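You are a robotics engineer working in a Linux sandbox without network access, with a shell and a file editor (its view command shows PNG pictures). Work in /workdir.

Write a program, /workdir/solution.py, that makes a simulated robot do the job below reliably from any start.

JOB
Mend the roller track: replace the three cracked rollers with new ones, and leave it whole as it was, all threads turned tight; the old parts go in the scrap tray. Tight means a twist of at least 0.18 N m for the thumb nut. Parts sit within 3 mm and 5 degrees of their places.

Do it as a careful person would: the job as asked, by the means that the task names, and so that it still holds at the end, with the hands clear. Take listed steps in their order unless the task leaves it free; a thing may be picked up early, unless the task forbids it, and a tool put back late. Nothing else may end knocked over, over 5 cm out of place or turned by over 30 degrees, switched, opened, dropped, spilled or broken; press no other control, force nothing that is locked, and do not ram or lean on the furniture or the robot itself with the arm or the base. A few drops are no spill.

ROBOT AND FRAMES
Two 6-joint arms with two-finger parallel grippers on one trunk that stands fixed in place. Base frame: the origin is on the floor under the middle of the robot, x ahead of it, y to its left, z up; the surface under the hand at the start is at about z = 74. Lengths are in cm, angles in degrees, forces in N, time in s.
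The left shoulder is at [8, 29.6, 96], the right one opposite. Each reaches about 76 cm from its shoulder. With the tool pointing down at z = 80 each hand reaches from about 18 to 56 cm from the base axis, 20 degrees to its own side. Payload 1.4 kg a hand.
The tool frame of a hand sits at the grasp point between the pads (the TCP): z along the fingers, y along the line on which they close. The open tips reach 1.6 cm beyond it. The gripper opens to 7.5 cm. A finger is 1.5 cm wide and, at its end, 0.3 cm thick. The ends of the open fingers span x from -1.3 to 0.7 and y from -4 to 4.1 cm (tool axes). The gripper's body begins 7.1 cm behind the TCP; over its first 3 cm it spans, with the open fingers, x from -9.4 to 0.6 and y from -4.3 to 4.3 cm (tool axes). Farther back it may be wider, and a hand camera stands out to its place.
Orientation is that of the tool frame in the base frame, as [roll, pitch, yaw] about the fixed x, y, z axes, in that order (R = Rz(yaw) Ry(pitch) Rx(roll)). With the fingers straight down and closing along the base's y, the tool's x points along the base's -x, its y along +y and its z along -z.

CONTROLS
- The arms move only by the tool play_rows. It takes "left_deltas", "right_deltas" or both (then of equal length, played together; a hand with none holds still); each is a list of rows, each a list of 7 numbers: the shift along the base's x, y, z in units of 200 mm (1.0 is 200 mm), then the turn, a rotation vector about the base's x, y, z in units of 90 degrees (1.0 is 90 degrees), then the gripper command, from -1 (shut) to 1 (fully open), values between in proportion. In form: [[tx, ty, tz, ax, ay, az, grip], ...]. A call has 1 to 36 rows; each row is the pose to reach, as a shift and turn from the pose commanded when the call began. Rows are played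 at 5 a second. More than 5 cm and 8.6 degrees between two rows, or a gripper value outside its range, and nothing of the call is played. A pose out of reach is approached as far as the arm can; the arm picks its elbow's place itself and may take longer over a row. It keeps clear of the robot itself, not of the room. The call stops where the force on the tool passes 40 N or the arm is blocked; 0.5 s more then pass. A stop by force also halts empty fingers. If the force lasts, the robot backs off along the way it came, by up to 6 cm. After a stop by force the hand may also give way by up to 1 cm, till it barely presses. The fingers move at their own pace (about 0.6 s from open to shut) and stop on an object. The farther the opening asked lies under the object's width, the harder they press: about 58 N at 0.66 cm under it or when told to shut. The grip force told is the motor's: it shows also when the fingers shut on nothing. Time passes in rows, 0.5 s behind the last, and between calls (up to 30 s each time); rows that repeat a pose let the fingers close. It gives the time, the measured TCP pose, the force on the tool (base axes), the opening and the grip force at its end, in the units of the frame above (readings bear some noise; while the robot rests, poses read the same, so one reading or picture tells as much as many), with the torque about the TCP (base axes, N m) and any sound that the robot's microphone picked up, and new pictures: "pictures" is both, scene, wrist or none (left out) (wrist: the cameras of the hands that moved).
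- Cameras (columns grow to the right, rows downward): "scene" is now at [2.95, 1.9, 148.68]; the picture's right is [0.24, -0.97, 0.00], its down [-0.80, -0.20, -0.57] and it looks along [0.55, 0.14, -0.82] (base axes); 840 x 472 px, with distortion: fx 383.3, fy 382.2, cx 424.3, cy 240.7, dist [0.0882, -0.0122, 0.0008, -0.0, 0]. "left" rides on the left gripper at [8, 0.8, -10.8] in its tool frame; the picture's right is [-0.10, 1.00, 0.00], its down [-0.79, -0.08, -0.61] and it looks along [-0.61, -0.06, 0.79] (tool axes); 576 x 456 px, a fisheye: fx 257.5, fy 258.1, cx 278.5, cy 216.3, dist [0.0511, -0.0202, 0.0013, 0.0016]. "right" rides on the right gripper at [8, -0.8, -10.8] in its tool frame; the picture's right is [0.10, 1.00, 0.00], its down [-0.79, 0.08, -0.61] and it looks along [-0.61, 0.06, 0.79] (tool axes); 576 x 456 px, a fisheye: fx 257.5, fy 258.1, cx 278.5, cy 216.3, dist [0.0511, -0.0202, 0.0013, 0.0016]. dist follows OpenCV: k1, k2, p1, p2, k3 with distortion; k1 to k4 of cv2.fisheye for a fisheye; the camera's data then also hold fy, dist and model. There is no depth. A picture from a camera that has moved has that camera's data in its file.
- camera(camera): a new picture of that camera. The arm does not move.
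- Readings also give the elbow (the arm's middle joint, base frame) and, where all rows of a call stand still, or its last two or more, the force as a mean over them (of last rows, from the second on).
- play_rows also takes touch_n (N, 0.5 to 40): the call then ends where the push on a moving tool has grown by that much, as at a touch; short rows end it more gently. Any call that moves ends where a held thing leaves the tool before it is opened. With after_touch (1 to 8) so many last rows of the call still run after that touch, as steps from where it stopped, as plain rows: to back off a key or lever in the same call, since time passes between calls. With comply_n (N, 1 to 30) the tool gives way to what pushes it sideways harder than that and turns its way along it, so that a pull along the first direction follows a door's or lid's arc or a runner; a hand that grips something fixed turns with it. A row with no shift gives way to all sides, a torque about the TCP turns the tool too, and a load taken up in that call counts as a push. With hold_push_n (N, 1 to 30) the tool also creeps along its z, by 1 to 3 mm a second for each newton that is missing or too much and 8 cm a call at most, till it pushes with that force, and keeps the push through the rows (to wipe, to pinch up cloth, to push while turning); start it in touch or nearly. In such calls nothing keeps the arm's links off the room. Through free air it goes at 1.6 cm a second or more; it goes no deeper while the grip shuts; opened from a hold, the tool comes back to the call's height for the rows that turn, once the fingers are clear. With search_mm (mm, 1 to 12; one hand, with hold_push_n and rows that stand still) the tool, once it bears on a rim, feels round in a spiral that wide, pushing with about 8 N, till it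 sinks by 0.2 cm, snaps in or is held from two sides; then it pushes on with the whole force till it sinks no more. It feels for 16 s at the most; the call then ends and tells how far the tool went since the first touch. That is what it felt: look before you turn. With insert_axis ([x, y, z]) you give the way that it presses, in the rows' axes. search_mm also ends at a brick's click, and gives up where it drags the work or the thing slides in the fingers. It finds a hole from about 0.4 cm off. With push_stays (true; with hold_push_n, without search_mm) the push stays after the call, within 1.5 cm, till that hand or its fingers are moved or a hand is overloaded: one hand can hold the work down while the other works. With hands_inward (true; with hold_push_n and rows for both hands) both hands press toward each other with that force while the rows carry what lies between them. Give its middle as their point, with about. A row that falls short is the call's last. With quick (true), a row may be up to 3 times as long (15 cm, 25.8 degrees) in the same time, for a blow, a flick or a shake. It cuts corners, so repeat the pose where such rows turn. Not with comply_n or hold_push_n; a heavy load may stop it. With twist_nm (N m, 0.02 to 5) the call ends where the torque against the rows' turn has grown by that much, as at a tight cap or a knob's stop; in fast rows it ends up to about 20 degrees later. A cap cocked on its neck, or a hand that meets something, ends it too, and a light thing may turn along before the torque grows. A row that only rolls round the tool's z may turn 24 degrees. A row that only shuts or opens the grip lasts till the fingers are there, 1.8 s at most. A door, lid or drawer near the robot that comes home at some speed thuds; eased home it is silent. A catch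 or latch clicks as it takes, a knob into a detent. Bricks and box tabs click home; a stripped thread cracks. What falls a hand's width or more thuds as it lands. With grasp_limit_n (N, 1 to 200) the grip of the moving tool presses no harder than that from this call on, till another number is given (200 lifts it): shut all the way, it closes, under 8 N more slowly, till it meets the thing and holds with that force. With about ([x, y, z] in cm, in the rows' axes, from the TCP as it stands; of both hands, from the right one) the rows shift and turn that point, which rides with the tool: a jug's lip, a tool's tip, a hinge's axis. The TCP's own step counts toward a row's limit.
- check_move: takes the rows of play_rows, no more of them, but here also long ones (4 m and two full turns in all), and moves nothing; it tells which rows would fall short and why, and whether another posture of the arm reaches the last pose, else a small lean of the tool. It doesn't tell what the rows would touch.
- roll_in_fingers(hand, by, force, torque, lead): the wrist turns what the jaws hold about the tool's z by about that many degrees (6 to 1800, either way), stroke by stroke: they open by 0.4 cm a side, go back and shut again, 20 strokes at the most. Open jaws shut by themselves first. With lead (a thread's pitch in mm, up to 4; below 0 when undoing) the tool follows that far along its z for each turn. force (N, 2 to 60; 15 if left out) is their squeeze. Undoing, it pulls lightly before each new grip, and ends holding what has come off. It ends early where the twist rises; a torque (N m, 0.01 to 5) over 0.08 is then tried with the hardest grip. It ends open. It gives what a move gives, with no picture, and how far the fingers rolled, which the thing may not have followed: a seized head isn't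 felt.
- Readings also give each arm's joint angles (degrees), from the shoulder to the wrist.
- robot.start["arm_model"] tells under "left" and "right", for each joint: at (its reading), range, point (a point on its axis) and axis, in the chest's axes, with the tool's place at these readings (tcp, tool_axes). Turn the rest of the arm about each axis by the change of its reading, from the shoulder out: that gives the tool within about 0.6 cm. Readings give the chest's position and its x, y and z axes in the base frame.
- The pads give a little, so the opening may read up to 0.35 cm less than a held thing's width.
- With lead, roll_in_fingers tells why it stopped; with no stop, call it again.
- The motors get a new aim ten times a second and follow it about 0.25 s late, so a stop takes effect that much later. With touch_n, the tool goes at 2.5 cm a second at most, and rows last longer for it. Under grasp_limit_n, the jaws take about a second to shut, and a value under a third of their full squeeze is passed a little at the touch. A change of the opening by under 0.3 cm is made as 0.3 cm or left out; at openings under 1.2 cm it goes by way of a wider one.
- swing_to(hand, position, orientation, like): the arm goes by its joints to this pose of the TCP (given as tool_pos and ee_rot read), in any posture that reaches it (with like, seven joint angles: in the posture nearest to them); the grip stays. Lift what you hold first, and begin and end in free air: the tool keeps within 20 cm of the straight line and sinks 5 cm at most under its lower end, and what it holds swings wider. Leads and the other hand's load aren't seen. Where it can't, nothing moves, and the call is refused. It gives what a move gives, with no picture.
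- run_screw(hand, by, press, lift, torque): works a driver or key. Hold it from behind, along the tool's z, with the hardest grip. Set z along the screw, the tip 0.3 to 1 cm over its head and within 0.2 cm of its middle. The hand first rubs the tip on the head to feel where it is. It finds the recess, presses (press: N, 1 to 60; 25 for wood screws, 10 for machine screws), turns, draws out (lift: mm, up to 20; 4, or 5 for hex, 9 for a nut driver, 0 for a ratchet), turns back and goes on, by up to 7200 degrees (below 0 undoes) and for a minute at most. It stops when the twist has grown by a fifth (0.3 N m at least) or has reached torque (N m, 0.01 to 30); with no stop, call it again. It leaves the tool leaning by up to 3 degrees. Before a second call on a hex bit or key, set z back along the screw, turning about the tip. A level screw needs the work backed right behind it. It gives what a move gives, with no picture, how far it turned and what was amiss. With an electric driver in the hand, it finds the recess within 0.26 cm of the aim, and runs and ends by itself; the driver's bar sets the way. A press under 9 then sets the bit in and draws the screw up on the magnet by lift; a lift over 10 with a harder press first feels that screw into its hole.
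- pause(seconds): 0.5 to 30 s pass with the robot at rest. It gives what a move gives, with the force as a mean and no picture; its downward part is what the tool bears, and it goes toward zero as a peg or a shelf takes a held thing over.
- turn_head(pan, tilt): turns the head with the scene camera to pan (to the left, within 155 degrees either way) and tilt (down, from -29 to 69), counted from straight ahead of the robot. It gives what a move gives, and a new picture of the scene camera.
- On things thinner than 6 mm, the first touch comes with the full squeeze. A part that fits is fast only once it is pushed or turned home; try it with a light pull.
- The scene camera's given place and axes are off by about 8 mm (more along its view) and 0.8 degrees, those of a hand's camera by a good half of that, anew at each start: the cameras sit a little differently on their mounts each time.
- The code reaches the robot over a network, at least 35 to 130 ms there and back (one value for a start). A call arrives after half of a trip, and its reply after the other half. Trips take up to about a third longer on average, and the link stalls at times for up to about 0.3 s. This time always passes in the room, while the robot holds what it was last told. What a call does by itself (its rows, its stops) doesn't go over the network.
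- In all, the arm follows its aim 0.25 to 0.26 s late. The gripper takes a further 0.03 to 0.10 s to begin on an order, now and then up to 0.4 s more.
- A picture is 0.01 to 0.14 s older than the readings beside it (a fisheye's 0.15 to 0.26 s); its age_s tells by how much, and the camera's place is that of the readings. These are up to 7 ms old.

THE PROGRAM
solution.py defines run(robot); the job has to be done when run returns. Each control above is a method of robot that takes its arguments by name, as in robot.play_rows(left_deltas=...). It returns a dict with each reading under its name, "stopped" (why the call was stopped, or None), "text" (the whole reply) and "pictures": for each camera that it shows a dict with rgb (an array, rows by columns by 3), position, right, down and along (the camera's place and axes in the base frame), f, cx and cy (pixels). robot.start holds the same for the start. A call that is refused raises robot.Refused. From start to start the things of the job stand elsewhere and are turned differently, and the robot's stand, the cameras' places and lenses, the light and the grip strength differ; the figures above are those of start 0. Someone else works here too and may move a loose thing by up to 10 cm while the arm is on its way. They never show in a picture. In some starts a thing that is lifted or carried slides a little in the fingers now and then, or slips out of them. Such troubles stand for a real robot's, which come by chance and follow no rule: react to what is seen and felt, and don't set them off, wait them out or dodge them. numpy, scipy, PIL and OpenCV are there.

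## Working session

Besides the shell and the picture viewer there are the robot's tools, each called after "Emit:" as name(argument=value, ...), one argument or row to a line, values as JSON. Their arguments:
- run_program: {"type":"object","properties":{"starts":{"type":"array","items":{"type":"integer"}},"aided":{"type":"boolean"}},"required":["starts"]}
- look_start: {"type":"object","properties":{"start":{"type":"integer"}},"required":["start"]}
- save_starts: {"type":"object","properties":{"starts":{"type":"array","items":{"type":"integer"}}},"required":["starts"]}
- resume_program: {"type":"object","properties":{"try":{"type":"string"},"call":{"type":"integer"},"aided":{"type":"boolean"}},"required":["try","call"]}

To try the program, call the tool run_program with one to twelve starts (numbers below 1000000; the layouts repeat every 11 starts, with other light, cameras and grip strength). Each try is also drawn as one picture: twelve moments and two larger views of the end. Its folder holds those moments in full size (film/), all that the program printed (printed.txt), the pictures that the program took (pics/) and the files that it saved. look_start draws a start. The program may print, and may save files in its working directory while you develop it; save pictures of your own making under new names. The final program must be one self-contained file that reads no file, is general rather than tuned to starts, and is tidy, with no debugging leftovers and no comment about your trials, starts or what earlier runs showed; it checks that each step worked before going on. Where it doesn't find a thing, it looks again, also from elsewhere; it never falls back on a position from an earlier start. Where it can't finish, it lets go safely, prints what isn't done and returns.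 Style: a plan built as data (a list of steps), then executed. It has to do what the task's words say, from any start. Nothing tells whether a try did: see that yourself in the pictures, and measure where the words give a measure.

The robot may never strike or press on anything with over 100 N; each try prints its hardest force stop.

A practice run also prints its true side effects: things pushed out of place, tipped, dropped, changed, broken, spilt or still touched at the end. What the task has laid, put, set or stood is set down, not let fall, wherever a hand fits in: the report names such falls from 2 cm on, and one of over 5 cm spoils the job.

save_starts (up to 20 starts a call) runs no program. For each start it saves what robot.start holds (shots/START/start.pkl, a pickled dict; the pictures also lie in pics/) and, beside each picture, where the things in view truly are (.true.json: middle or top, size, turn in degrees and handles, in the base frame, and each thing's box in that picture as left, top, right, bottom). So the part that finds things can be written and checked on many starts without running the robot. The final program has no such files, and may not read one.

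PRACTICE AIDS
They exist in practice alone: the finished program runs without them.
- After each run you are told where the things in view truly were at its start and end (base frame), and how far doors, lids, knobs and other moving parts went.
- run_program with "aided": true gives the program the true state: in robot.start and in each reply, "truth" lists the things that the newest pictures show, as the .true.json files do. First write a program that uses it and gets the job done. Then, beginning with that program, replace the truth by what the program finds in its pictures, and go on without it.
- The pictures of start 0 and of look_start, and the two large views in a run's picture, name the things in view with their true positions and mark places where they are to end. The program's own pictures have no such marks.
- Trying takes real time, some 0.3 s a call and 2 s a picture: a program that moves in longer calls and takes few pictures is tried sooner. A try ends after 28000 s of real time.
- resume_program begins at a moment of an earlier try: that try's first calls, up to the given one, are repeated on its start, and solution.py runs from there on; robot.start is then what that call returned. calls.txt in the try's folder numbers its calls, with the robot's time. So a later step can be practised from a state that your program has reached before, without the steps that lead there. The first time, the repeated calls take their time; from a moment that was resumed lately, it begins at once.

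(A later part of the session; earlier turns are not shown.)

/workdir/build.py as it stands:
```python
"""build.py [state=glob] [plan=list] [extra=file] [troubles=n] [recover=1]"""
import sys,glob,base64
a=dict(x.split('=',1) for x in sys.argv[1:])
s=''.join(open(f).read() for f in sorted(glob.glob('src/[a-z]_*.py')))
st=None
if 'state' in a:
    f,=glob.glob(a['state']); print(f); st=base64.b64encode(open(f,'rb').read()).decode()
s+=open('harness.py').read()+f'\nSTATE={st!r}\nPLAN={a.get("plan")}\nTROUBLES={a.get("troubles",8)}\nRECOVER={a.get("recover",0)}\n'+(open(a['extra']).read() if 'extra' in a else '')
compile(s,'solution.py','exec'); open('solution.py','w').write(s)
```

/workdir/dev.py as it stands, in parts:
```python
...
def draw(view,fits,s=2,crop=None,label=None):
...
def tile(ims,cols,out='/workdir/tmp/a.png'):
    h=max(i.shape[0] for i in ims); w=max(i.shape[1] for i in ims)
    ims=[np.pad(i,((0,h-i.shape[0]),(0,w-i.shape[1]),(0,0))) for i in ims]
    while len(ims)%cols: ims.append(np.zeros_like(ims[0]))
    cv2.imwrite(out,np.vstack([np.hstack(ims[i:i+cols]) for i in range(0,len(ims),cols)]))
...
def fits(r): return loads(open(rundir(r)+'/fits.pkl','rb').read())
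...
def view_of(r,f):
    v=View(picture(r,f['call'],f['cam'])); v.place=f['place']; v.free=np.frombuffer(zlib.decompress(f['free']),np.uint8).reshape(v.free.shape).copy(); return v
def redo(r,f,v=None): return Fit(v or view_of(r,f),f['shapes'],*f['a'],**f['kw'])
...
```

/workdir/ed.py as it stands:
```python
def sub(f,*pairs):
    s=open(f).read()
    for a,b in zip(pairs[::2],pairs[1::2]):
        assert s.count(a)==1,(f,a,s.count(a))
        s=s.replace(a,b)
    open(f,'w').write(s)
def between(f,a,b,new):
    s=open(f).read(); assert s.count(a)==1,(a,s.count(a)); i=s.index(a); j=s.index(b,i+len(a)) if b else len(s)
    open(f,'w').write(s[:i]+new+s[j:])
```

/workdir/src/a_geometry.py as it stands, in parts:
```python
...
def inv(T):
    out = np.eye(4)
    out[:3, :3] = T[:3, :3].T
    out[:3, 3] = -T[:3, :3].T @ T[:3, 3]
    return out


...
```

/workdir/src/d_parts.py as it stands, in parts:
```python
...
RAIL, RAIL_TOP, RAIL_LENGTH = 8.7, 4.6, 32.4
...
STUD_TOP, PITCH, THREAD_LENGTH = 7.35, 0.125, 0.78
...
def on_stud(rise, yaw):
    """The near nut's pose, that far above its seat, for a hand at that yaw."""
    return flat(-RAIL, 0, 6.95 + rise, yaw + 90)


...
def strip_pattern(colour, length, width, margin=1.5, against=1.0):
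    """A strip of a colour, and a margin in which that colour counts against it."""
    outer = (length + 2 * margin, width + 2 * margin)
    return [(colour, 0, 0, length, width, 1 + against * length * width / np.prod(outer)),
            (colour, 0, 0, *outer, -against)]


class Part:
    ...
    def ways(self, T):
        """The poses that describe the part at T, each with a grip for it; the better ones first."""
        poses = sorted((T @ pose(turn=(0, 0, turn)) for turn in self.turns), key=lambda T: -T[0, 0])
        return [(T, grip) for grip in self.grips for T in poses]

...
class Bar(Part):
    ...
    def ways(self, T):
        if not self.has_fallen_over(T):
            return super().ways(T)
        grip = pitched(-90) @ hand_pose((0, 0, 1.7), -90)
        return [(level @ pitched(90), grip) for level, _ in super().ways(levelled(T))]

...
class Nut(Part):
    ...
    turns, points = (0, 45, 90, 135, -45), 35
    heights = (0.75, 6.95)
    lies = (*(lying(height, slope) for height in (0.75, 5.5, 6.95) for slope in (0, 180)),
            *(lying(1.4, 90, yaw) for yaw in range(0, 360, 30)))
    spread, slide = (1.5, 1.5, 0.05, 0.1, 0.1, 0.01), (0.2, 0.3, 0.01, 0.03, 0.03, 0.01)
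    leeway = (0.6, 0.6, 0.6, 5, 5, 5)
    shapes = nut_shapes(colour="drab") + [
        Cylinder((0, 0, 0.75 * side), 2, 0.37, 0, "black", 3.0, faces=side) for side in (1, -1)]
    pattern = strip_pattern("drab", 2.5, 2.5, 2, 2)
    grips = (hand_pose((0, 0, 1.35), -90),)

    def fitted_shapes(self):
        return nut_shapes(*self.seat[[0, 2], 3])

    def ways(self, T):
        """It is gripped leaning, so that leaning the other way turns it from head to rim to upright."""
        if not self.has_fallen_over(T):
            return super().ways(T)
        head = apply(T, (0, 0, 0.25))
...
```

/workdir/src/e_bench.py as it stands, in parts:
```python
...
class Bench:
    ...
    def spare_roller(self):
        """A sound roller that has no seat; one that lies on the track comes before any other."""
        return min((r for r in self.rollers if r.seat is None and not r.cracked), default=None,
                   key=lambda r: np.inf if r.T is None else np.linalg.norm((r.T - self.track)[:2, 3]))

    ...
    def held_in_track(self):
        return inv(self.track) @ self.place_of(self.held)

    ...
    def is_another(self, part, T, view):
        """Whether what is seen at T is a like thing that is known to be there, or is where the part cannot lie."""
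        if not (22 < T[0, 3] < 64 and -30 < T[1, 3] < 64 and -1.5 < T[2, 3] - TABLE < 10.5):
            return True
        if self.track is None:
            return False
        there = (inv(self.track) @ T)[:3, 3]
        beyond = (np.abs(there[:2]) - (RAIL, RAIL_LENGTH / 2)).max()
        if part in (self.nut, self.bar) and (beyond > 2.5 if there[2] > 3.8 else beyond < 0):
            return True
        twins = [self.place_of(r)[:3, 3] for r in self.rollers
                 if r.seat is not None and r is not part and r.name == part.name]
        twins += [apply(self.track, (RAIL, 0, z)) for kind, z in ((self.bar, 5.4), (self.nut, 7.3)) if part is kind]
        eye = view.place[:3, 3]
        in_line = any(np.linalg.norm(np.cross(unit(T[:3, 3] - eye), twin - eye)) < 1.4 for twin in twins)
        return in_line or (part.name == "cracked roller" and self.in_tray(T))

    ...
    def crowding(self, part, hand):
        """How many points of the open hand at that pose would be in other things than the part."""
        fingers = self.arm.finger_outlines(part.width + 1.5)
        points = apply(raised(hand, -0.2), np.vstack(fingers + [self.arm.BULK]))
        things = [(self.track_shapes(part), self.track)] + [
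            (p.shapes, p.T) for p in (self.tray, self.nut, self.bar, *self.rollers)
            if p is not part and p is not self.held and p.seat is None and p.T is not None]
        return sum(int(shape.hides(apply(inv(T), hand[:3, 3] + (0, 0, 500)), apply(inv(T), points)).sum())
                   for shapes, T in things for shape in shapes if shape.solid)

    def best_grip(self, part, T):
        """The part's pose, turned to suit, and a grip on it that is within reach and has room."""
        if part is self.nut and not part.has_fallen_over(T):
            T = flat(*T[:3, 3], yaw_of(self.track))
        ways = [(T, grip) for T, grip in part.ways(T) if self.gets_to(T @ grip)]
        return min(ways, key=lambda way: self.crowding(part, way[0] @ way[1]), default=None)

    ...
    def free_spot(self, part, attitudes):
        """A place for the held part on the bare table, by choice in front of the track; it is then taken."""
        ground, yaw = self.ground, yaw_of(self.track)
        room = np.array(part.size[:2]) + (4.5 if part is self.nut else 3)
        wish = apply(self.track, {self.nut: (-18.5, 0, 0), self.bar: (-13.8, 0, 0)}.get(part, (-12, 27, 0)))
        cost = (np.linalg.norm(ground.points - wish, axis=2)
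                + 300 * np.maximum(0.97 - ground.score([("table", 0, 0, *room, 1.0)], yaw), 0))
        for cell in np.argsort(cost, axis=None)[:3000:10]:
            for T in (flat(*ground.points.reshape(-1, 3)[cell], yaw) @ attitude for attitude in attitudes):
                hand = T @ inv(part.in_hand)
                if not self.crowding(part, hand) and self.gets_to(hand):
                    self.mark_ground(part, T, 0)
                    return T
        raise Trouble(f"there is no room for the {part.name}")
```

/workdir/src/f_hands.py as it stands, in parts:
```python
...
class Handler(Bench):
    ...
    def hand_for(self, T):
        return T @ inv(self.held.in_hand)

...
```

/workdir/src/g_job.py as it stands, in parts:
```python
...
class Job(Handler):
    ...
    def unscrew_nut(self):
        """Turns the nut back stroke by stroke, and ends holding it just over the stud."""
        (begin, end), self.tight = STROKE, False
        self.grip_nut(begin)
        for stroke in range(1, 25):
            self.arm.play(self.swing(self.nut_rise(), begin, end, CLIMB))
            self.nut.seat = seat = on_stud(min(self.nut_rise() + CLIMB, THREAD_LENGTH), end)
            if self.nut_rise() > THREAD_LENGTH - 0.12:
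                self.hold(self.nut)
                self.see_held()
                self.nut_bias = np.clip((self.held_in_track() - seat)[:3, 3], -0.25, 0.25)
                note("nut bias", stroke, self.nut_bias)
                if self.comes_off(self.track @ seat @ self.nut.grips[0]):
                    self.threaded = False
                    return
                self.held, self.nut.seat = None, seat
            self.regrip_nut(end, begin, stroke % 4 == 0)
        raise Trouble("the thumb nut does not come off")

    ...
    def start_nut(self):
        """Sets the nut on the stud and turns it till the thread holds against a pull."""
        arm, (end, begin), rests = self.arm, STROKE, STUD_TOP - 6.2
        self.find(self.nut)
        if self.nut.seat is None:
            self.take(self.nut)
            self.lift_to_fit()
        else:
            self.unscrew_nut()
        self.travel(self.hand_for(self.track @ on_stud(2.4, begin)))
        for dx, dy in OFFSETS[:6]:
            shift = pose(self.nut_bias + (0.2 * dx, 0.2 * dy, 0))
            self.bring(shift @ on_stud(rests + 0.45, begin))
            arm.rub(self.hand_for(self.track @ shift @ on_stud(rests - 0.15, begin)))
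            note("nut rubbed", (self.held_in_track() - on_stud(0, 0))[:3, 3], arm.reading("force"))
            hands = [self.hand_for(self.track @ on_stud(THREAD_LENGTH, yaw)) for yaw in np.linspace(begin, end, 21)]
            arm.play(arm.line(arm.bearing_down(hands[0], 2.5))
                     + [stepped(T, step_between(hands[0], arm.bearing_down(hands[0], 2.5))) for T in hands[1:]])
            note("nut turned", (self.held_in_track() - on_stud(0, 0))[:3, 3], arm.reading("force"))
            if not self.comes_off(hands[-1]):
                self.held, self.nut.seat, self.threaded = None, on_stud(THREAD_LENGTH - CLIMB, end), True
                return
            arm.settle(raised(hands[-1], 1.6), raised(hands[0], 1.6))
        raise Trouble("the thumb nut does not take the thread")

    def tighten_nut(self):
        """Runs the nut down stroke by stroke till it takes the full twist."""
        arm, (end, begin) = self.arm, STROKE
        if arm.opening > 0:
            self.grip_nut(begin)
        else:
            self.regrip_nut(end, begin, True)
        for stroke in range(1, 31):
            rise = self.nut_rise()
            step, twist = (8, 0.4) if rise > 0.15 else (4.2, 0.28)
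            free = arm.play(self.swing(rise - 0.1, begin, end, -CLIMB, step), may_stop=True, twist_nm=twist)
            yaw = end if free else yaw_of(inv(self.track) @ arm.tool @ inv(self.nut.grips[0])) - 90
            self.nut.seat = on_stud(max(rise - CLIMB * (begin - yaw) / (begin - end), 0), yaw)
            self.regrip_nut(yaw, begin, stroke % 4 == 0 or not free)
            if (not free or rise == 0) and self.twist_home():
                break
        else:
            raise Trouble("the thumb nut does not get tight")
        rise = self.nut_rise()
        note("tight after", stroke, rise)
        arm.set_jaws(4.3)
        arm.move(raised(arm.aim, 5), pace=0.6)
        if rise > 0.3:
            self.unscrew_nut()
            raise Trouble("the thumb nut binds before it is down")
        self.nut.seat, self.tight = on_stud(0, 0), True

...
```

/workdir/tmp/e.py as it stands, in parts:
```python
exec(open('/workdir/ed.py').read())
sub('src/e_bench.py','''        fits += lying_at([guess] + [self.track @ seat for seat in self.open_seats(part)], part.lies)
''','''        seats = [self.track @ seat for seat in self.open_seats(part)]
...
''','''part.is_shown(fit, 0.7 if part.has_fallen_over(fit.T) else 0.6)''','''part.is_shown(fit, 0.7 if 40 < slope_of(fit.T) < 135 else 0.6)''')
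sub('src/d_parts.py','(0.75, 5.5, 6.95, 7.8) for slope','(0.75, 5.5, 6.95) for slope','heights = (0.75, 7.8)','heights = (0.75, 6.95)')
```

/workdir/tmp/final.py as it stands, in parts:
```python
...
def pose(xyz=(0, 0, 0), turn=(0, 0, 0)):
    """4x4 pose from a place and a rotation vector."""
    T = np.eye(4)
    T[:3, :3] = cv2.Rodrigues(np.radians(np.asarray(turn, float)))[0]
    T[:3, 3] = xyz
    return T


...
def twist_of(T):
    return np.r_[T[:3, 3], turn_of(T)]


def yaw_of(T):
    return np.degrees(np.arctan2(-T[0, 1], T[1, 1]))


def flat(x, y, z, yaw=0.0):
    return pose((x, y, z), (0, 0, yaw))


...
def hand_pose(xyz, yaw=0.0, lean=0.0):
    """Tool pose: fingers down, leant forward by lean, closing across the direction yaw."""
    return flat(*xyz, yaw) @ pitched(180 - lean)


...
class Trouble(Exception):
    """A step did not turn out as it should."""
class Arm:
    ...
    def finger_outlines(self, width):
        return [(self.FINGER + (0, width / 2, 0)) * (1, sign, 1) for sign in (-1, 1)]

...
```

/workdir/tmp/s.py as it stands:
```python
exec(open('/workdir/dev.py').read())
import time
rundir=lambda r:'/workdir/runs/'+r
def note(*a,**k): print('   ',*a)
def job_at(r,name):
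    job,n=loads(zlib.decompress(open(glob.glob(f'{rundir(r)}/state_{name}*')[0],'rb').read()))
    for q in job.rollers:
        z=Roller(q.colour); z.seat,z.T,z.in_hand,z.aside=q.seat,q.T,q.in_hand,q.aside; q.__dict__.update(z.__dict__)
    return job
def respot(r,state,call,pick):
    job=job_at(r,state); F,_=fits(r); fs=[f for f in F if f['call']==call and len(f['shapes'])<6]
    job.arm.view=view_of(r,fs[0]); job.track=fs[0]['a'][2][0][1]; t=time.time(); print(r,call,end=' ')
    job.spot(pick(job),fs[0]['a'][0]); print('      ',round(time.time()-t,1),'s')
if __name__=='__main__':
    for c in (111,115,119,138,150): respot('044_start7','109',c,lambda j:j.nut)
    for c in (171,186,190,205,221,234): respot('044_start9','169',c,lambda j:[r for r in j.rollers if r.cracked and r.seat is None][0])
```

```bash
cd /workdir && cat > tmp/w.py <<'E'
exec(open('/workdir/dev.py').read())
ims=[]
for r,lo,hi in (('048_start49',109,130),('048_start52',150,181)):
    F,C=fits(r)
    for n,k,x in C:
        if lo<=n<=hi and k=='play_rows': print(n,x['left_tool_pos'],x['left_ee_rot'],x['left_force'],x['left_gripper_width'],np.round(x['left_joint angles']).astype(int) if r[-1]=='2' else '')
    cs=sorted({f['call'] for f in F if lo<f['call']<hi and f['cam']=='left'}); print(cs)
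    for c in (cs[:1]+cs[-2:] if r[-1]=='9' else [cs[0],cs[1],cs[-1]]):
        fs=[f for f in F if f['call']==c and len(f['shapes'])<6]; v=view_of(r,fs[0]); f=max(fs,key=lambda f:f['share'])
        ims.append(draw(v,[redo(r,f,v)],1.2,(90,20,400,330),f"{r} {c}"))
tile(ims,3)
E
python tmp/w.py
```

```text
110 [43.04, 13.05, 85.37] [-180.0, 0.3, 92.9] [0.4, 1.5, 0.0] 3.49 
112 [43.03, 13.07, 85.38] [-180.0, 0.3, 92.9] [-1.1, -0.1, -0.7] 0.0 
114 [43.25, 13.37, 80.38] [-164.0, 1.3, -177.5] [0.6, -1.0, 8.0] 0.0 
115 [43.18, 13.16, 80.35] [-164.0, 0.8, -177.2] [0.0, 0.3, 9.4] 0.0 
116 [43.18, 13.16, 80.35] [-164.0, 0.8, -177.2] [-0.3, 0.9, 9.0] 0.0 
117 [43.05, 12.71, 80.8] [-162.6, 0.2, -177.4] [0.0, -0.4, 2.5] 3.49 
118 [42.92, 13.25, 84.93] [-164.6, -0.3, -177.3] [0.8, -0.7, -0.8] 3.49 
119 [26.97, 45.03, 98.93] [179.9, 0.2, 178.6] [-0.1, 0.2, -0.2] 3.49 
121 [47.04, 20.69, 85.8] [178.8, 30.0, -177.8] [-0.4, -0.3, -0.6] 3.49 
123 [48.37, 5.19, 85.85] [178.9, 29.8, -177.5] [-0.2, 0.7, 0.2] 3.49 
125 [42.97, 13.1, 85.32] [179.8, 0.4, -177.4] [-0.5, 0.4, 0.0] 3.49 
127 [43.09, 13.1, 85.42] [179.9, 0.5, -177.4] [0.1, -0.4, -0.8] 4.3 
129 [43.39, 13.01, 80.51] [180.0, 0.5, -177.2] [-1.1, 0.5, 5.7] 4.3 
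130 [43.39, 12.99, 80.51] [180.0, 0.5, -177.2] [-1.8, 1.1, 6.0] 4.3 
[111, 113, 122, 124, 126, 128]
150 [47.72, 26.49, 81.06] [179.6, 28.7, 179.3] [0.4, 0.3, 0.1] 4.09 [  5  27   0 114  10  93   4]
151 [47.73, 26.48, 81.1] [179.7, 28.7, 179.4] [-0.3, 0.1, 0.2] 3.04 [  5  27   0 114  11  93   4]
152 [47.73, 26.48, 81.11] [179.7, 28.8, 179.4] [0.5, -0.5, 0.5] 3.04 [  5  27   0 114  11  93   4]
153 [47.58, 26.45, 86.1] [179.6, 28.3, 179.3] [-0.2, -0.8, -0.9] 3.04 [  6  22   0 109  22  93   4]
154 [32.57, 34.31, 79.75] [179.3, 36.5, 179.2] [-0.5, -0.2, -1.2] 3.04 [-12   0   0 159 -15  83 -10]
156 [34.88, 34.61, 78.4] [178.0, 42.1, 177.3] [1.5, 0.4, -0.4] 3.04 [-12   8   0 160 -30  82 -11]
157 [32.8, 34.3, 79.48] [179.3, 37.5, 178.4] [1.0, -1.3, -1.5] 3.04 [-12   1   0 160 -17  82 -11]
159 [33.55, 54.5, 82.13] [176.8, 37.3, -179.9] [0.3, -2.4, 19.1] 3.04 [-48  16   0 130   5  66 -41]
160 [33.55, 54.5, 82.13] [176.8, 37.3, -179.9] [0.5, -3.1, 19.1] 3.04 [-48  16   0 130   5  66 -41]
161 [33.59, 53.51, 84.9] [179.1, 38.4, 179.0] [0.2, 1.5, -1.7] 3.04 [-48  11   0 128  13  62 -42]
162 [27.39, 45.2, 98.92] [-179.5, 0.8, 178.1] [0.2, 0.1, -1.3] 3.04 [-31   5   0  97  78  89 -33]
164 [32.38, 35.19, 79.98] [179.1, 37.7, 178.8] [-1.0, -0.4, -0.7] 3.04 [-14  -1   0 160 -16  81 -12]
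166 [34.43, 35.71, 78.28] [177.6, 42.4, 177.3] [-0.1, -0.1, 0.0] 3.04 [-15   9   0 161 -31  81 -13]
167 [32.74, 35.33, 79.59] [179.1, 38.4, 178.3] [1.3, -0.8, -2.0] 3.04 [-15   1   0 160 -18  81 -13]
169 [49.78, 57.71, 79.83] [179.3, 39.1, 179.0] [-0.4, 0.4, -0.5] 3.04 [-37  44   0  91  12  68 -31]
171 [50.63, 58.22, 78.52] [176.9, 43.2, 176.5] [0.3, 0.2, 1.7] 3.04 [-37  46   0  94   3  66 -32]
172 [49.54, 57.51, 79.36] [179.5, 40.7, 178.4] [-0.1, 0.5, -1.4] 3.04 [-37  44   0  94   8  66 -32]
174 [63.96, 50.5, 80.26] [178.4, 41.6, 177.9] [1.8, 1.0, -1.0] 3.04 [-22  62   0  58  20  76 -18]
176 [64.35, 50.57, 78.24] [177.8, 44.1, 177.6] [0.8, -0.1, 0.5] 3.04 [-22  63   0  62  12  75 -18]
177 [65.07, 50.77, 77.67] [176.8, 46.0, 176.9] [0.0, -0.1, 1.5] 3.04 [-22  64   0  63   9  75 -18]
178 [64.03, 50.38, 76.59] [178.3, 43.5, 177.8] [0.4, -0.3, -0.5] 4.34 [-22  64   0  64  11  75 -18]
179 [63.49, 50.15, 79.69] [179.4, 42.0, 178.8] [-0.4, -0.4, -0.7] 4.34 [-22  61   0  62  17  75 -18]
181 [47.87, 21.03, 86.34] [178.7, 30.9, 178.6] [0.5, 0.1, -0.5] 4.34 [ 14  22   0 108  20  98  11]
[155, 158, 165, 168, 170, 173, 175, 180]
```

View /workdir/tmp/a.png

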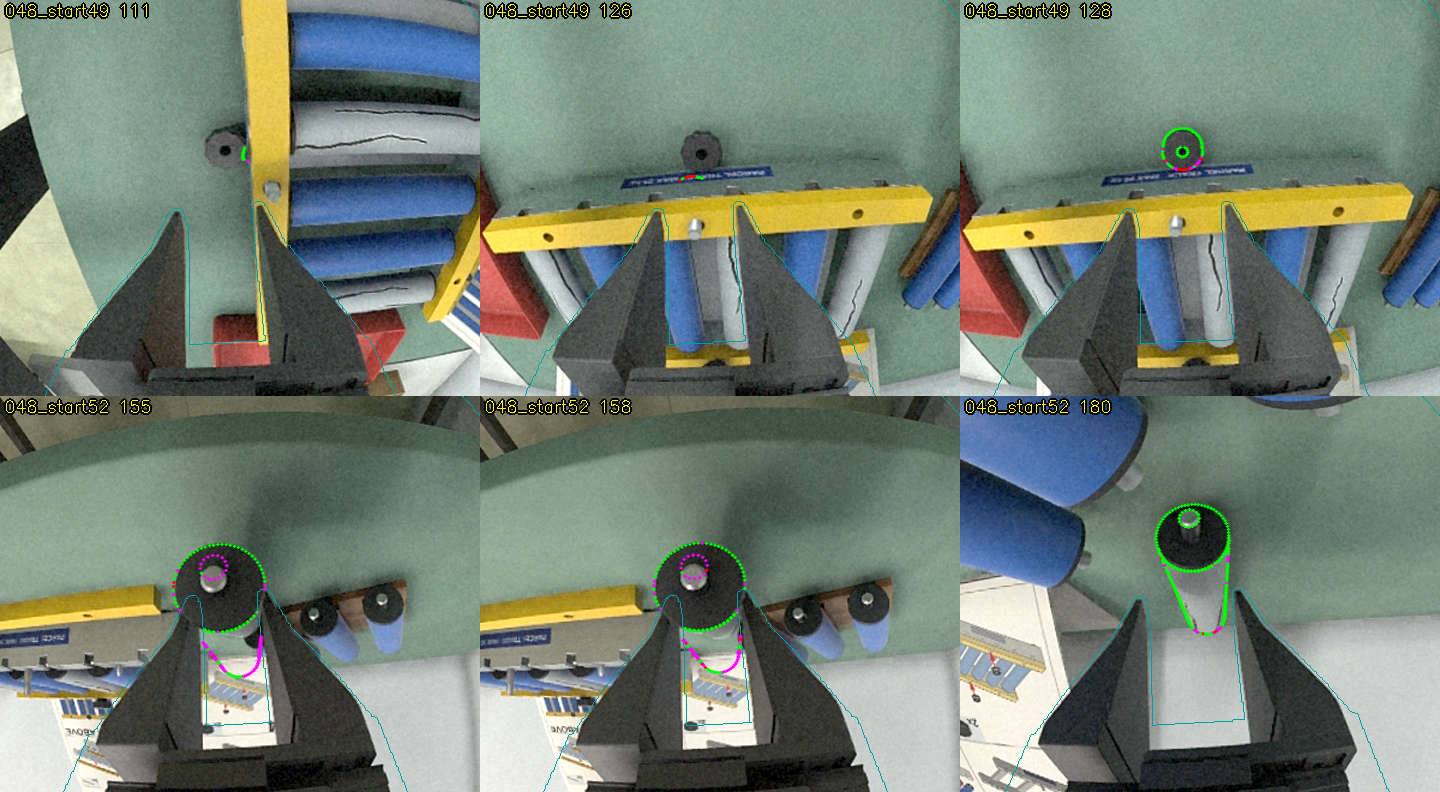

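```bash
cd /workdir && for d in runs/041_* runs/044_* runs/048_*; do echo -n "${d:5:3}/${d:14} "; grep -E "nut rubbed|nut turned|held unseen thumb" $d/log.txt | sed -E 's/\[[0-9]+ [0-9]+s\] //; s/nut rubbed \[ *[-0-9.]+ +[-0-9.]+ +([-0-9.]+) *\].*/R\1/; s/nut turned \[ *[-0-9.]+ +[-0-9.]+ +([-0-9.]+) *\].*/T\1/; s/held unseen thumb nut ([0-9.]+).*/U\1/' | tr '\n' ' '; echo -n "| "; done; echo; grep -h -A1 "held unseen" runs/04[148]_*/log.txt | grep -v "^--" | sed -E 's/\[[0-9]+ [0-9]+s\] //' | awk '{printf "%s %s %s; ", $1,$3,$5}' | cut -c1-1500; echo; grep -h " pull " runs/04[148]_*/log.txt | awk '{print $4}' | sort -n | tr '\n' ' '
```

```text
041/201 | 041/202 R0.63 T0.39 | 041/203 R0.73 T0.75 | 041/204 R0.53 T0.72 | 041/205 R0.65 T0.59 | 041/206 R0.72 T0.58 | 041/207 R0.69 T0.58 | 041/208 R0.71 T0.87 | 041/209 R0.72 T0.48 | 041/210 R0.63 T0.51 | 041/211 R0.73 T0.46 | 041/212 R0.63 T0.48 | 044/1 R0.65 T0.55 | 044/10 R0.56 T0.69 | 044/11 R0.71 T0.51 | 044/12 R0.61 T0.55 | 044/2 R0.78 T0.5 | 044/3 | 044/4 R0.57 T0.28 | 044/5 R0.64 T0.66 | 044/6 U0.45 R0.55 T0.73 | 044/7 | 044/8 R0.6 T0.41 | 044/9 | 048/42 R0.7 T0.57 | 048/43 R0.93 T0.85 | 048/44 R0.67 T0.4 | 048/45 R0.77 T0.67 | 048/46 R0.75 T0.5 | 048/47 U0.18 R0.68 T0.53 | 048/48 R0.73 T0.51 | 048/49 | 048/50 R0.62 T0.81 | 048/51 U0.44 R1.55 T1.55 R1.51 T1.53 R1.58 T1.43 | 048/52 | 048/53 | 
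held guide 0.79; held guide 0.73; bar 0 0.01; held cracked 0.55; lowered roller 0.5; held sound 0.55; lowered roller 1.55; held sound 0.41; TROUBLE stock lies; held sound 0.63; lowered roller 1.63; held sound 0.39; TROUBLE stock lies; held sound 0.61; lowered roller 1.41; held sound 0.42; TROUBLE stock lies; held sound 0.62; lowered roller 1.58; held sound 0.45; TROUBLE stock lies; held sound 0.61; lowered roller 1.62; held sound 0.43; TROUBLE stock lies; held sound 0.6; lowered roller 1.37; held sound 0.4; TROUBLE stock lies; held guide 0.74; INJECT bar 0.37; held guide 0.89; bar 0 0.04; held sound 0.6; lowered roller 1.26; held thumb 0.45; lowered nut -0.01; held cracked 0.5; lowered roller 0.37; held sound 0.56; lowered roller 0.79; held sound 0.11; lowered roller 0.99; held sound 0.04; lowered roller 0.2; held guide 0.79; bar pins ; held thumb 0.18; lowered nut -0.16; held sound 0.52; !! in 4; held sound 0.5; lowered roller 1.27; held sound 0.47; track scene 650); held sound 0.64; down 8.99 4.27]; held thumb 0.44; slid nut 0.02; 

-0.02 -0.02 -0.01 -0.01 -0.0 0.0 0.01 0.01 0.01 0.01 0.02 0.03 0.03 0.04 0.04 0.04 0.04 0.04 0.04 0.04 0.04 0.05 0.05 0.05 0.05 0.05 0.05 0.05 0.05 0.05 0.05 0.05 0.05 0.06 0.06 0.06 0.06 0.06 0.06 0.06 0.06 0.06 0.06 0.07 0.07 0.07 0.07 0.07 0.07 0.07 0.08 0.08 0.08 0.08 0.08 0.08 0.08 0.08 0.08 0.08 0.08 0.08 0.09 0.09 0.09 0.09 0.09 0.09 0.09 0.1 0.1 0.1 0.1 0.1 0.1 0.11 0.11 0.11 0.11 0.11 0.11 0.12 0.12 0.12 0.12 0.12 0.12 0.13 0.13 0.13 0.13 0.13 0.14 0.14 0.14 0.14 0.14 0.14 0.18 0.19 0.26 0.37 0.38 0.48 0.51 0.56 0.56 0.56 0.57 0.57 0.57 0.59 0.6 0.62 0.67 0.67 0.68 0.69 0.75 0.76 0.76 0.77 0.78 0.78 0.81 0.83 0.84 0.85 0.9 0.91 0.91 0.92 0.94 0.95 0.99 1.0 1.0 1.0 1.07 1.11 1.14 
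```

```bash
cd /workdir && python - <<'E'
exec(open('ed.py').read())
sub('src/g_job.py','''            hands = [self.hand_for(self.track @ on_stud(THREAD_LENGTH, yaw))''','''            if (self.held_in_track() - on_stud(rests, 0))[2, 3] > 0.2:  # higher than the stud's top would hold it
                raise Trouble("the thumb nut has shifted in the fingers")
            hands = [self.hand_for(self.track @ on_stud(THREAD_LENGTH, yaw))''',
'''        else:
            raise Trouble("the thumb nut does not get tight")''','''        else:
            self.threaded = False
            raise Trouble("the thumb nut does not get tight")''')
sub('src/d_parts.py','''    pattern = strip_pattern("drab", 2.5, 2.5, 2, 2)
    grips = (hand_pose((0, 0, 1.35), -90),)
''','''    pattern = strip_pattern("drab", 2.5, 2.5, 2, 2)
    grips = (hand_pose((0, 0, 1.35), -90), hand_pose((0, 0, 0.4), 0, 42) @ pose((0, 0, -1)))
''')
sub('src/e_bench.py','''        fingers = self.arm.finger_outlines(part.width + 1.5)
''','''        fingers = [np.linspace(outline[:-1], outline[1:], 5).reshape(-1, 3)
                   for outline in self.arm.finger_outlines(part.width + 1.5)]
''','''        there = (inv(self.track) @ T)[:3, 3]
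        beyond = (np.abs(there[:2]) - (RAIL, RAIL_LENGTH / 2)).max()
        if part in (self.nut, self.bar) and (beyond > 2.5 if there[2] > 3.8 else beyond < 0):
            return True
''','''        axis, _, _, there = (inv(self.track) @ T)[:3].T
        beyond = np.abs(there[:2]) - (RAIL, RAIL_LENGTH / 2)
        if part in (self.nut, self.bar) and (beyond.max() > 2.5 if there[2] > 3.8 else beyond.max() < 0):
            return True
        if isinstance(part, Roller) and abs(axis[1]) > 0.95 and abs(beyond[0]) < 1.8 and beyond[1] < 0:
            return True  # a rail is as pale and long as a cracked roller
''','''        cost = (np.linalg.norm(ground.points - wish, axis=2)
''','''        cost = (np.linalg.norm(ground.points - wish, axis=2) + 100 * (ground.points[..., :2] > 58).any(2)
''')
E
cat > tmp/w.py <<'E'
exec(open('/workdir/tmp/s.py').read().split("if __name__")[0])
for r in ('048_start42','048_start46','048_start48','048_start50','048_start51','048_start44'):
    out=[]
    for f in sorted(glob.glob(rundir(r)+'/state_*'),key=lambda f:int(f.split('_')[-3 if f.count('_')==4 else -2]) if 0 else os.path.getmtime(f)):
        n=os.path.basename(f)[6:-4]
        k=n.split('_',1)[1]
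        if k not in('fit_roller','seat_bar','start_nut'): continue
        j=job_at(r,n); p={'fit_roller':j.spare_roller(),'seat_bar':j.bar,'start_nut':j.nut}[k]
        if p.T is None or p.seat is not None: continue
        w=j.best_grip(p,p.T)
        out.append(f"{k[:5]}:{w and (j.crowding(p,w[0]@w[1]),int(np.allclose(w[1],p.grips[0])))}")
    print(r,*out)
j=job_at('048_start49','109'); j.nut.T=flat(43.18,13.07,74.9); T,g=j.best_grip(j.nut,j.nut.T); print(j.crowding(j.nut,T@g),twist_of(T),yaw_of(T@g),[j.crowding(j.nut,a@b) for a,b in j.nut.ways(flat(43.18,13.07,74.9,yaw_of(j.track)))])
r='048_start52'; F,C=fits(r); ims=[]
for c in (190,211):
    fs=[f for f in F if f['call']==c and len(f['shapes'])<6]; v=view_of(r,fs[0]); f=max(fs,key=lambda f:f['share']*(f['count']>80)); ims.append(draw(v,[redo(r,f,v)],1.2,None,str(c)))
tile(ims,2)
E
python tmp/w.py
```

```text
048_start42 fit_r:(0, 1) fit_r:(0, 1) fit_r:(0, 1) fit_r:(0, 1) fit_r:(0, 1) fit_r:(0, 1) seat_:(0, 1) start:(0, 1)
048_start46 fit_r:(0, 1) fit_r:(0, 1) fit_r:(0, 1) seat_:(0, 1) start:(0, 1)
048_start48 fit_r:(0, 1) fit_r:(0, 1) fit_r:(0, 1) seat_:(0, 1) start:(0, 1)
048_start50 fit_r:(0, 1) fit_r:(0, 1) fit_r:(0, 1) fit_r:(0, 1) fit_r:(0, 1) fit_r:(0, 1) fit_r:(0, 1) fit_r:(0, 1) seat_:(0, 1) seat_:(0, 1) seat_:(0, 0) start:(0, 1)
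048_start51 fit_r:(0, 1) fit_r:(0, 1) fit_r:(0, 1) seat_:(0, 1) start:(0, 1)
048_start44 fit_r:(0, 1) fit_r:(0, 1) fit_r:(0, 1) fit_r:(0, 1) seat_:(0, 1) start:(0, 1)
0 [43.18 13.07 74.9   0.    0.    4.27] 4.269184302301699 [55, 34, 16, 6, 19, 0, 14, 14, 69, 30]
```

View /workdir/tmp/a.png

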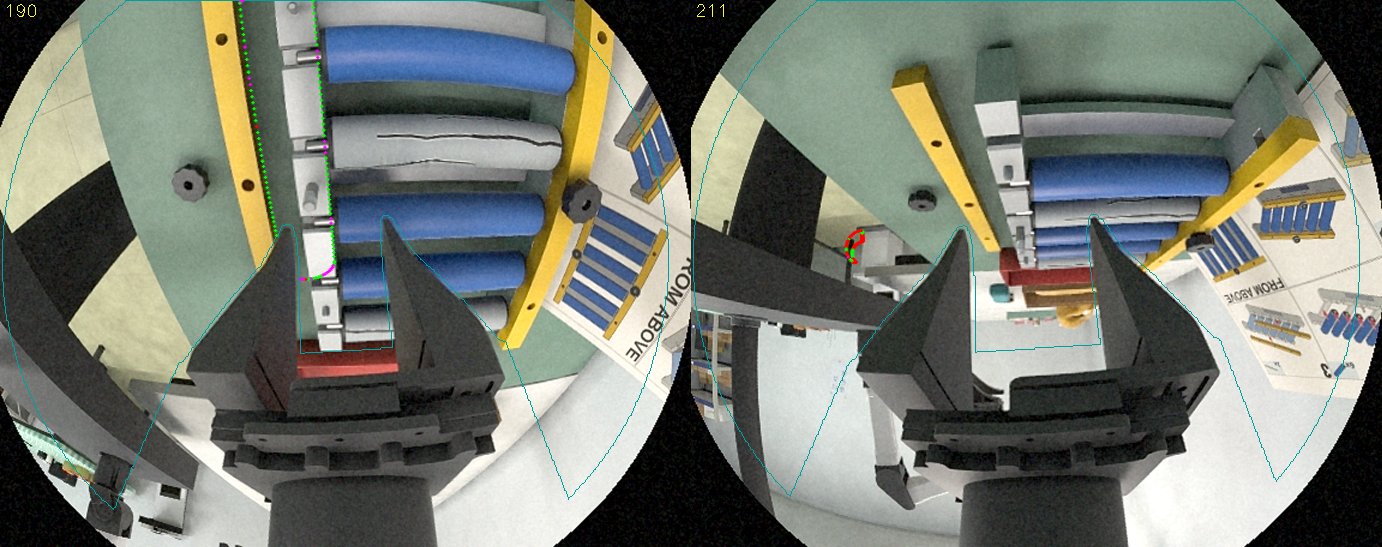

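```bash
cd /workdir && python - <<'E'
exec(open('ed.py').read())
sub('src/e_bench.py','''        if part in (self.nut, self.bar) and (beyond.max() > 2.5 if there[2] > 3.8 else beyond.max() < 0):
            return True
        if isinstance(part, Roller) and abs(axis[1]) > 0.95 and abs(beyond[0]) < 1.8 and beyond[1] < 0:
            return True  # a rail is as pale and long as a cracked roller
''','''        if isinstance(part, Roller):
            in_rail = abs(axis[1]) > 0.95 and abs(beyond[0]) < 1.8 and beyond[1] < 0
            if in_rail or there[2] > 3.8 and beyond[0] > 10:
                return True
        elif part is not self.tray and (beyond.max() > 2.5 if there[2] > 3.8 else beyond.max() < 0):
            return True
''')
E
ls runs/048_start49 runs/048_start51 runs/048_start53 | grep state | tr '\n' ' '; python build.py state='runs/048_start49/state_100_*' recover=1 extra=x5.py plan="[('remove_nut',),('stop',)]"
```

```text
state_100_trouble.pkl state_109_remove_nut.pkl state_115_trouble.pkl state_124_remove_nut.pkl state_129_trouble.pkl state_138_remove_nut.pkl state_143_trouble.pkl state_152_remove_nut.pkl state_157_trouble.pkl state_15_remove_nut.pkl state_166_remove_nut.pkl state_171_trouble.pkl state_114_remove_bar.pkl state_141_scrap_roller.pkl state_15_remove_nut.pkl state_171_fit_roller.pkl state_202_scrap_roller.pkl state_230_fit_roller.pkl state_261_scrap_roller.pkl state_301_fit_roller.pkl state_333_check_rollers.pkl state_337_seat_bar.pkl state_372_start_nut.pkl state_413_tighten_nut.pkl state_415_check_rollers.pkl state_419_inspect.pkl state_113_remove_bar.pkl state_136_trouble.pkl state_147_remove_bar.pkl state_15_remove_nut.pkl state_169_scrap_roller.pkl state_199_fit_roller.pkl state_228_scrap_roller.pkl state_256_fit_roller.pkl state_277_trouble.pkl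 state_286_fit_roller.pkl state_324_scrap_roller.pkl state_354_trouble.pkl state_363_scrap_roller.pkl state_383_trouble.pkl state_392_scrap_roller.pkl state_404_trouble.pkl state_413_scrap_roller.pkl state_431_trouble.pkl state_440_scrap_roller.pkl state_452_trouble.pkl state_461_scrap_roller.pkl state_473_trouble.pkl state_482_scrap_roller.pkl state_489_trouble.pkl runs/048_start49/state_100_trouble.pkl
```

Emit:
resume_program(
  try="048_start49",
  call=100,
  aided=false,
)

```text
start 49: the program ran to its end; ended at 328 s after 34 calls; force stops 0; side effects: none; picture: runs/049_start49/film.png
truly, at the start (base frame, cm): track frame middle [54.6, 13.3, 77.6], turned -86.0 degrees; blue roller middle [53.8, 48.0, 76.4], turned -100.0 degrees; blue roller middle [54.0, 21.1, 78.0], turned -86.0 degrees; blue roller middle [52.9, 42.9, 76.4], turned -100.0 degrees; blue roller middle [54.8, 10.7, 78.0], turned -86.0 degrees; blue roller middle [55.1, 5.6, 78.0], turned -86.0 degrees; blue roller middle [52.1, 37.8, 76.4], turned -100.0 degrees; guide bar middle [45.9, 12.7, 79.4], turned -86.0 degrees; guide bar middle [63.3, 14.0, 79.4], turned -86.0 degrees; thumb nut middle [45.9, 12.7, 80.9], turned -86.0 degrees; thumb nut middle [63.3, 14.0, 80.9], turned -86.0 degrees; cracked roller middle [53.6, 26.3, 78.0], turned -86.0 degrees; cracked roller middle [54.4, 15.9, 78.0], turned -86.0 degrees; cracked roller middle [55.5, 0.4, 78.0], turned -86.0 degrees; scrap top [52.8, -13.3, 74.4], turned -90.0 degrees; roller rest middle [52.9, 42.8, 74.6], turned -100.0 degrees
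truly, at the end (base frame, cm): track frame middle [54.6, 13.3, 77.6], turned -86.0 degrees; blue roller middle [53.8, 48.0, 76.4], turned -100.0 degrees; blue roller middle [54.0, 21.2, 78.0], turned -86.0 degrees; blue roller middle [52.9, 42.9, 76.4], turned -100.0 degrees; blue roller middle [54.8, 10.8, 78.0], turned -86.0 degrees; blue roller middle [55.1, 5.6, 78.0], turned -86.0 degrees; blue roller middle [52.1, 37.8, 76.4], turned -100.0 degrees; guide bar middle [45.9, 12.7, 79.4], turned -86.0 degrees; guide bar middle [63.3, 14.0, 79.4], turned -86.0 degrees; thumb nut middle [37.3, 12.1, 74.7], turned -4.0 degrees; thumb nut middle [63.3, 14.0, 80.9], turned -86.0 degrees; cracked roller middle [53.6, 26.4, 78.0], turned -86.0 degrees; cracked roller middle [54.4, 16.0, 78.0], turned -86.0 degrees; cracked roller middle [55.5, 0.5, 78.0], turned -86.0 degrees; scrap top [52.8, -13.3, 74.4], turned -90.0 degrees; glasses case middle [37.8, -42.0, 75.8], turned -3.0 degrees
Traceback (most recent call last):
  File "solution.py", line 1792, in run
    _run(P); note("END")
    ~~~~^^^
  File "solution.py", line 1715, in run
    getattr(job, method)(*arguments)
    ~~~~~~~~~~~~~~~~~~~~^^^^^^^^^^^^
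  File "solution.py", line 1828, in stop
    def stop(self): raise SystemError
                    ^^^^^^^^^^^^^^^^^
SystemError

pics 13 real 100s
```

```bash
cd /workdir && ./lq 049_start49 150 | head -5; python build.py state='runs/048_start51/state_372_*' plan="[('start_nut',),('tighten_nut',),('inspect',)]"
```

```text
[111 288s] spot thumb nut 0.78, 0.72, 53, [43.15, 13.05, 74.92, 0.02, 0.7 , -0. ], 0.1 2
[111 288s] crowding 0
[123 313s] take thumb nut [0.06 0. 0.08 0.07 0.03 0.06]
[127 315s] held unseen thumb nut 0.2 0.23 8
[129 320s] held unseen thumb nut 0.32 0.35 12
runs/048_start51/state_372_start_nut.pkl
```

Emit:
resume_program(
  try="048_start51",
  call=372,
)

```text
start 51: the program ran to its end; ended at 1132 s after 178 calls; force stops 0; side effects: none; picture: runs/050_start51/film.png
truly, at the start (base frame, cm): track frame middle [54.8, 12.6, 77.6], turned -85.0 degrees; blue roller middle [41.7, 47.7, 76.4], turned -78.0 degrees; blue roller middle [54.1, 20.4, 78.0], turned -85.0 degrees; blue roller middle [42.8, 42.6, 76.4], turned -78.0 degrees; blue roller middle [55.0, 10.0, 78.0], turned -85.0 degrees; blue roller middle [55.5, 4.8, 78.0], turned -85.0 degrees; blue roller middle [43.9, 37.6, 76.4], turned -78.0 degrees; guide bar middle [46.1, 11.8, 79.4], turned -85.0 degrees; guide bar middle [63.5, 13.4, 79.4], turned -85.0 degrees; thumb nut middle [46.1, 11.8, 80.9], turned -85.0 degrees; thumb nut middle [63.5, 13.4, 80.9], turned -85.0 degrees; cracked roller middle [53.6, 25.6, 78.0], turned -85.0 degrees; cracked roller middle [54.6, 15.2, 78.0], turned -85.0 degrees; cracked roller middle [56.0, -0.3, 78.0], turned -85.0 degrees; scrap top [52.8, -13.3, 74.4], turned -90.0 degrees; roller rest middle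 [42.8, 42.6, 74.6], turned -78.0 degrees
truly, at the end (base frame, cm): track frame middle [54.8, 12.6, 77.6], turned -85.0 degrees; blue roller middle [56.1, -0.3, 78.0], turned -85.0 degrees; blue roller middle [54.1, 20.5, 78.0], turned -85.0 degrees; blue roller middle [54.7, 15.3, 78.0], turned -85.0 degrees; blue roller middle [55.0, 10.1, 78.0], turned -85.0 degrees; blue roller middle [55.5, 4.8, 78.0], turned -85.0 degrees; blue roller middle [53.8, 25.7, 78.0], turned -85.0 degrees; guide bar middle [46.2, 11.8, 79.4], turned -85.0 degrees; guide bar middle [63.5, 13.4, 79.4], turned -85.0 degrees; thumb nut middle [46.1, 11.8, 80.9], turned 21.0 degrees; thumb nut middle [63.5, 13.4, 80.9], turned -85.0 degrees; cracked roller middle [53.4, -17.3, 76.0], turned -86.0 degrees; cracked roller middle [52.9, -9.1, 76.0], turned -97.0 degrees; cracked roller middle [53.0, -13.0, 76.0], turned -91.0 degrees; scrap top [52.8, -13.2, 74.4], turned -91.0 degrees; glasses case middle [37.8, -42.0, 75.8], turned -3.0 degrees
Could not start_nut: stopped in row 3 (left hand): the held thing left the tool
The track is mended.
pics 32 real 764s
```

```bash
cd /workdir && ./lq 050_start51 150 | head -30; python build.py state='runs/048_start53/state_354_*' recover=1 extra=x7.py 2>/dev/null || (echo 'def stop(self): raise SystemError
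Job.seat_bar=stop' > x7.py; python build.py state='runs/048_start53/state_354_*' recover=1 extra=x7.py)
```

```text
[374 742s] spot thumb nut 0.98, 0.96, 75, [37.14, 10.36, 74.95, -0.96, -2.41, 4.33], 0.3 5
[374 742s] crowding 0
[380 752s] take thumb nut [-0.11 -0. 0.03 -0.1 -0.12 -0.05]
[383 755s] !! [stopped in row 3 left hand: the held thing left the tool; the commanded pose is now the measured one]
[383 755s] TROUBLE start_nut stopped in row 3 left hand: the held thing left the tool [start_nut, lift_to_fit, lift, move, play]
[394 782s] spot thumb nut 0.98, 0.96, 74, [37.63, 10.49, 74.97, -0.97, -2.48, 3.85], 0.8 4
[394 782s] crowding 0
[402 795s] take thumb nut [-0.04 -0.04 -0.03 -0.1 -0.12 -0.26]
[406 798s] slid thumb nut [-0.03 -0.09 -0.03 -0.11 -0.12 0.04]
[415 824s] nut rubbed [-0.11 -0.09 0.63] [-0.1 0.7 0.6]
[416 829s] nut turned [-0.13 0.25 0.6 ] [ 2.5 -2.8 1.5]
[417 830s] pull 0.14 [-0.8 0.7 -9.3]
[440 896s] !! [stopped in row 11 left hand: the torque grew by the amount asked; the commanded pose is now the measured one]
[462 927s] twists [ 0.04 0.06 -0.01 0.01 0.04 0.06 0.02 0.04 0.02 0.03 0. 0.03 0.01 -0.04 0.02]
[480 975s] !! [stopped in row 4 left hand: the torque grew by the amount asked; the commanded pose is now the measured one]
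[502 1005s] twists [ 0. 0.03 0.04 0.03 0.02 0.06 -0.01 0.02 -0.03 0.02 -0.01 0.03 -0.05 -0.01 0.05]
[528 1091s] !! [stopped in row 36 left hand: the torque grew by the amount asked; the commanded pose is now the measured one]
[541 1111s] twists [0.18 0.32 0.18 0.24 0.19 0.24 0.26 0.48 0.38]
[541 1111s] tight after 15 0.02
[549 1126s] sits guide bar 0.0 1.0 174 0.13
[550 1132s] END
runs/048_start53/state_354_trouble.pkl
runs/048_start53/state_354_trouble.pkl
```

Emit:
resume_program(
  try="048_start53",
  call=354,
)

```text
start 53: the program ran to its end; ended at 931 s after 85 calls; force stops 0; side effects: none; picture: runs/051_start53/film.png
truly, at the start (base frame, cm): track frame middle [53.4, 18.4, 77.6], turned -83.0 degrees; blue roller middle [52.0, 55.6, 76.4], turned -84.0 degrees; blue roller middle [52.4, 26.1, 78.0], turned -83.0 degrees; blue roller middle [52.5, 50.4, 76.4], turned -84.0 degrees; blue roller middle [53.7, 15.8, 78.0], turned -83.0 degrees; blue roller middle [54.4, 10.7, 78.0], turned -83.0 degrees; blue roller middle [53.1, 45.2, 76.4], turned -84.0 degrees; guide bar middle [44.8, 17.3, 79.4], turned -83.0 degrees; guide bar middle [62.0, 19.5, 79.4], turned -83.0 degrees; thumb nut middle [44.8, 17.3, 80.9], turned -83.0 degrees; thumb nut middle [62.0, 19.5, 80.9], turned -83.0 degrees; cracked roller middle [51.7, 31.3, 78.0], turned -83.0 degrees; cracked roller middle [53.1, 21.0, 78.0], turned -83.0 degrees; cracked roller middle [55.1, 5.5, 78.0], turned -83.0 degrees; scrap top [52.8, -8.3, 74.4], turned -90.0 degrees; scrap tray middle [52.8, -8.3, 76.0], turned -90.0 degrees
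truly, at the end (base frame, cm): track frame middle [53.4, 18.4, 77.6], turned -83.0 degrees; blue roller middle [55.2, 5.5, 78.0], turned -82.0 degrees; blue roller middle [52.2, 26.2, 78.0], turned -83.0 degrees; blue roller middle [53.0, 20.9, 78.0], turned -83.0 degrees; blue roller middle [53.7, 15.7, 78.0], turned -83.0 degrees; blue roller middle [54.4, 10.6, 78.0], turned -83.0 degrees; blue roller middle [51.8, 31.3, 78.0], turned -82.0 degrees; guide bar middle [39.6, 16.5, 74.8], turned -83.0 degrees; guide bar middle [62.0, 19.5, 79.4], turned -83.0 degrees; thumb nut middle [35.1, 15.8, 74.7], turned -105.0 degrees; thumb nut middle [62.0, 19.5, 80.9], turned -83.0 degrees; cracked roller middle [52.6, -11.2, 76.0], turned -90.0 degrees; cracked roller middle [52.6, -3.1, 76.0], turned -90.0 degrees; cracked roller middle [52.7, -7.4, 76.0], turned -91.0 degrees; scrap top [52.7, -7.9, 74.4], turned -91.0 degrees; scrap tray middle [52.7, -7.9, 76.0], turned -91.0 degrees
Traceback (most recent call last):
  File "solution.py", line 1792, in run
    _run(P); note("END")
    ~~~~^^^
  File "solution.py", line 1715, in run
    getattr(job, method)(*arguments)
    ~~~~~~~~~~~~~~~~~~~~^^^^^^^^^^^^
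  File "solution.py", line 1802, in stop
    def stop(self): raise SystemError
                    ^^^^^^^^^^^^^^^^^
SystemError

pics 38 real 332s
```

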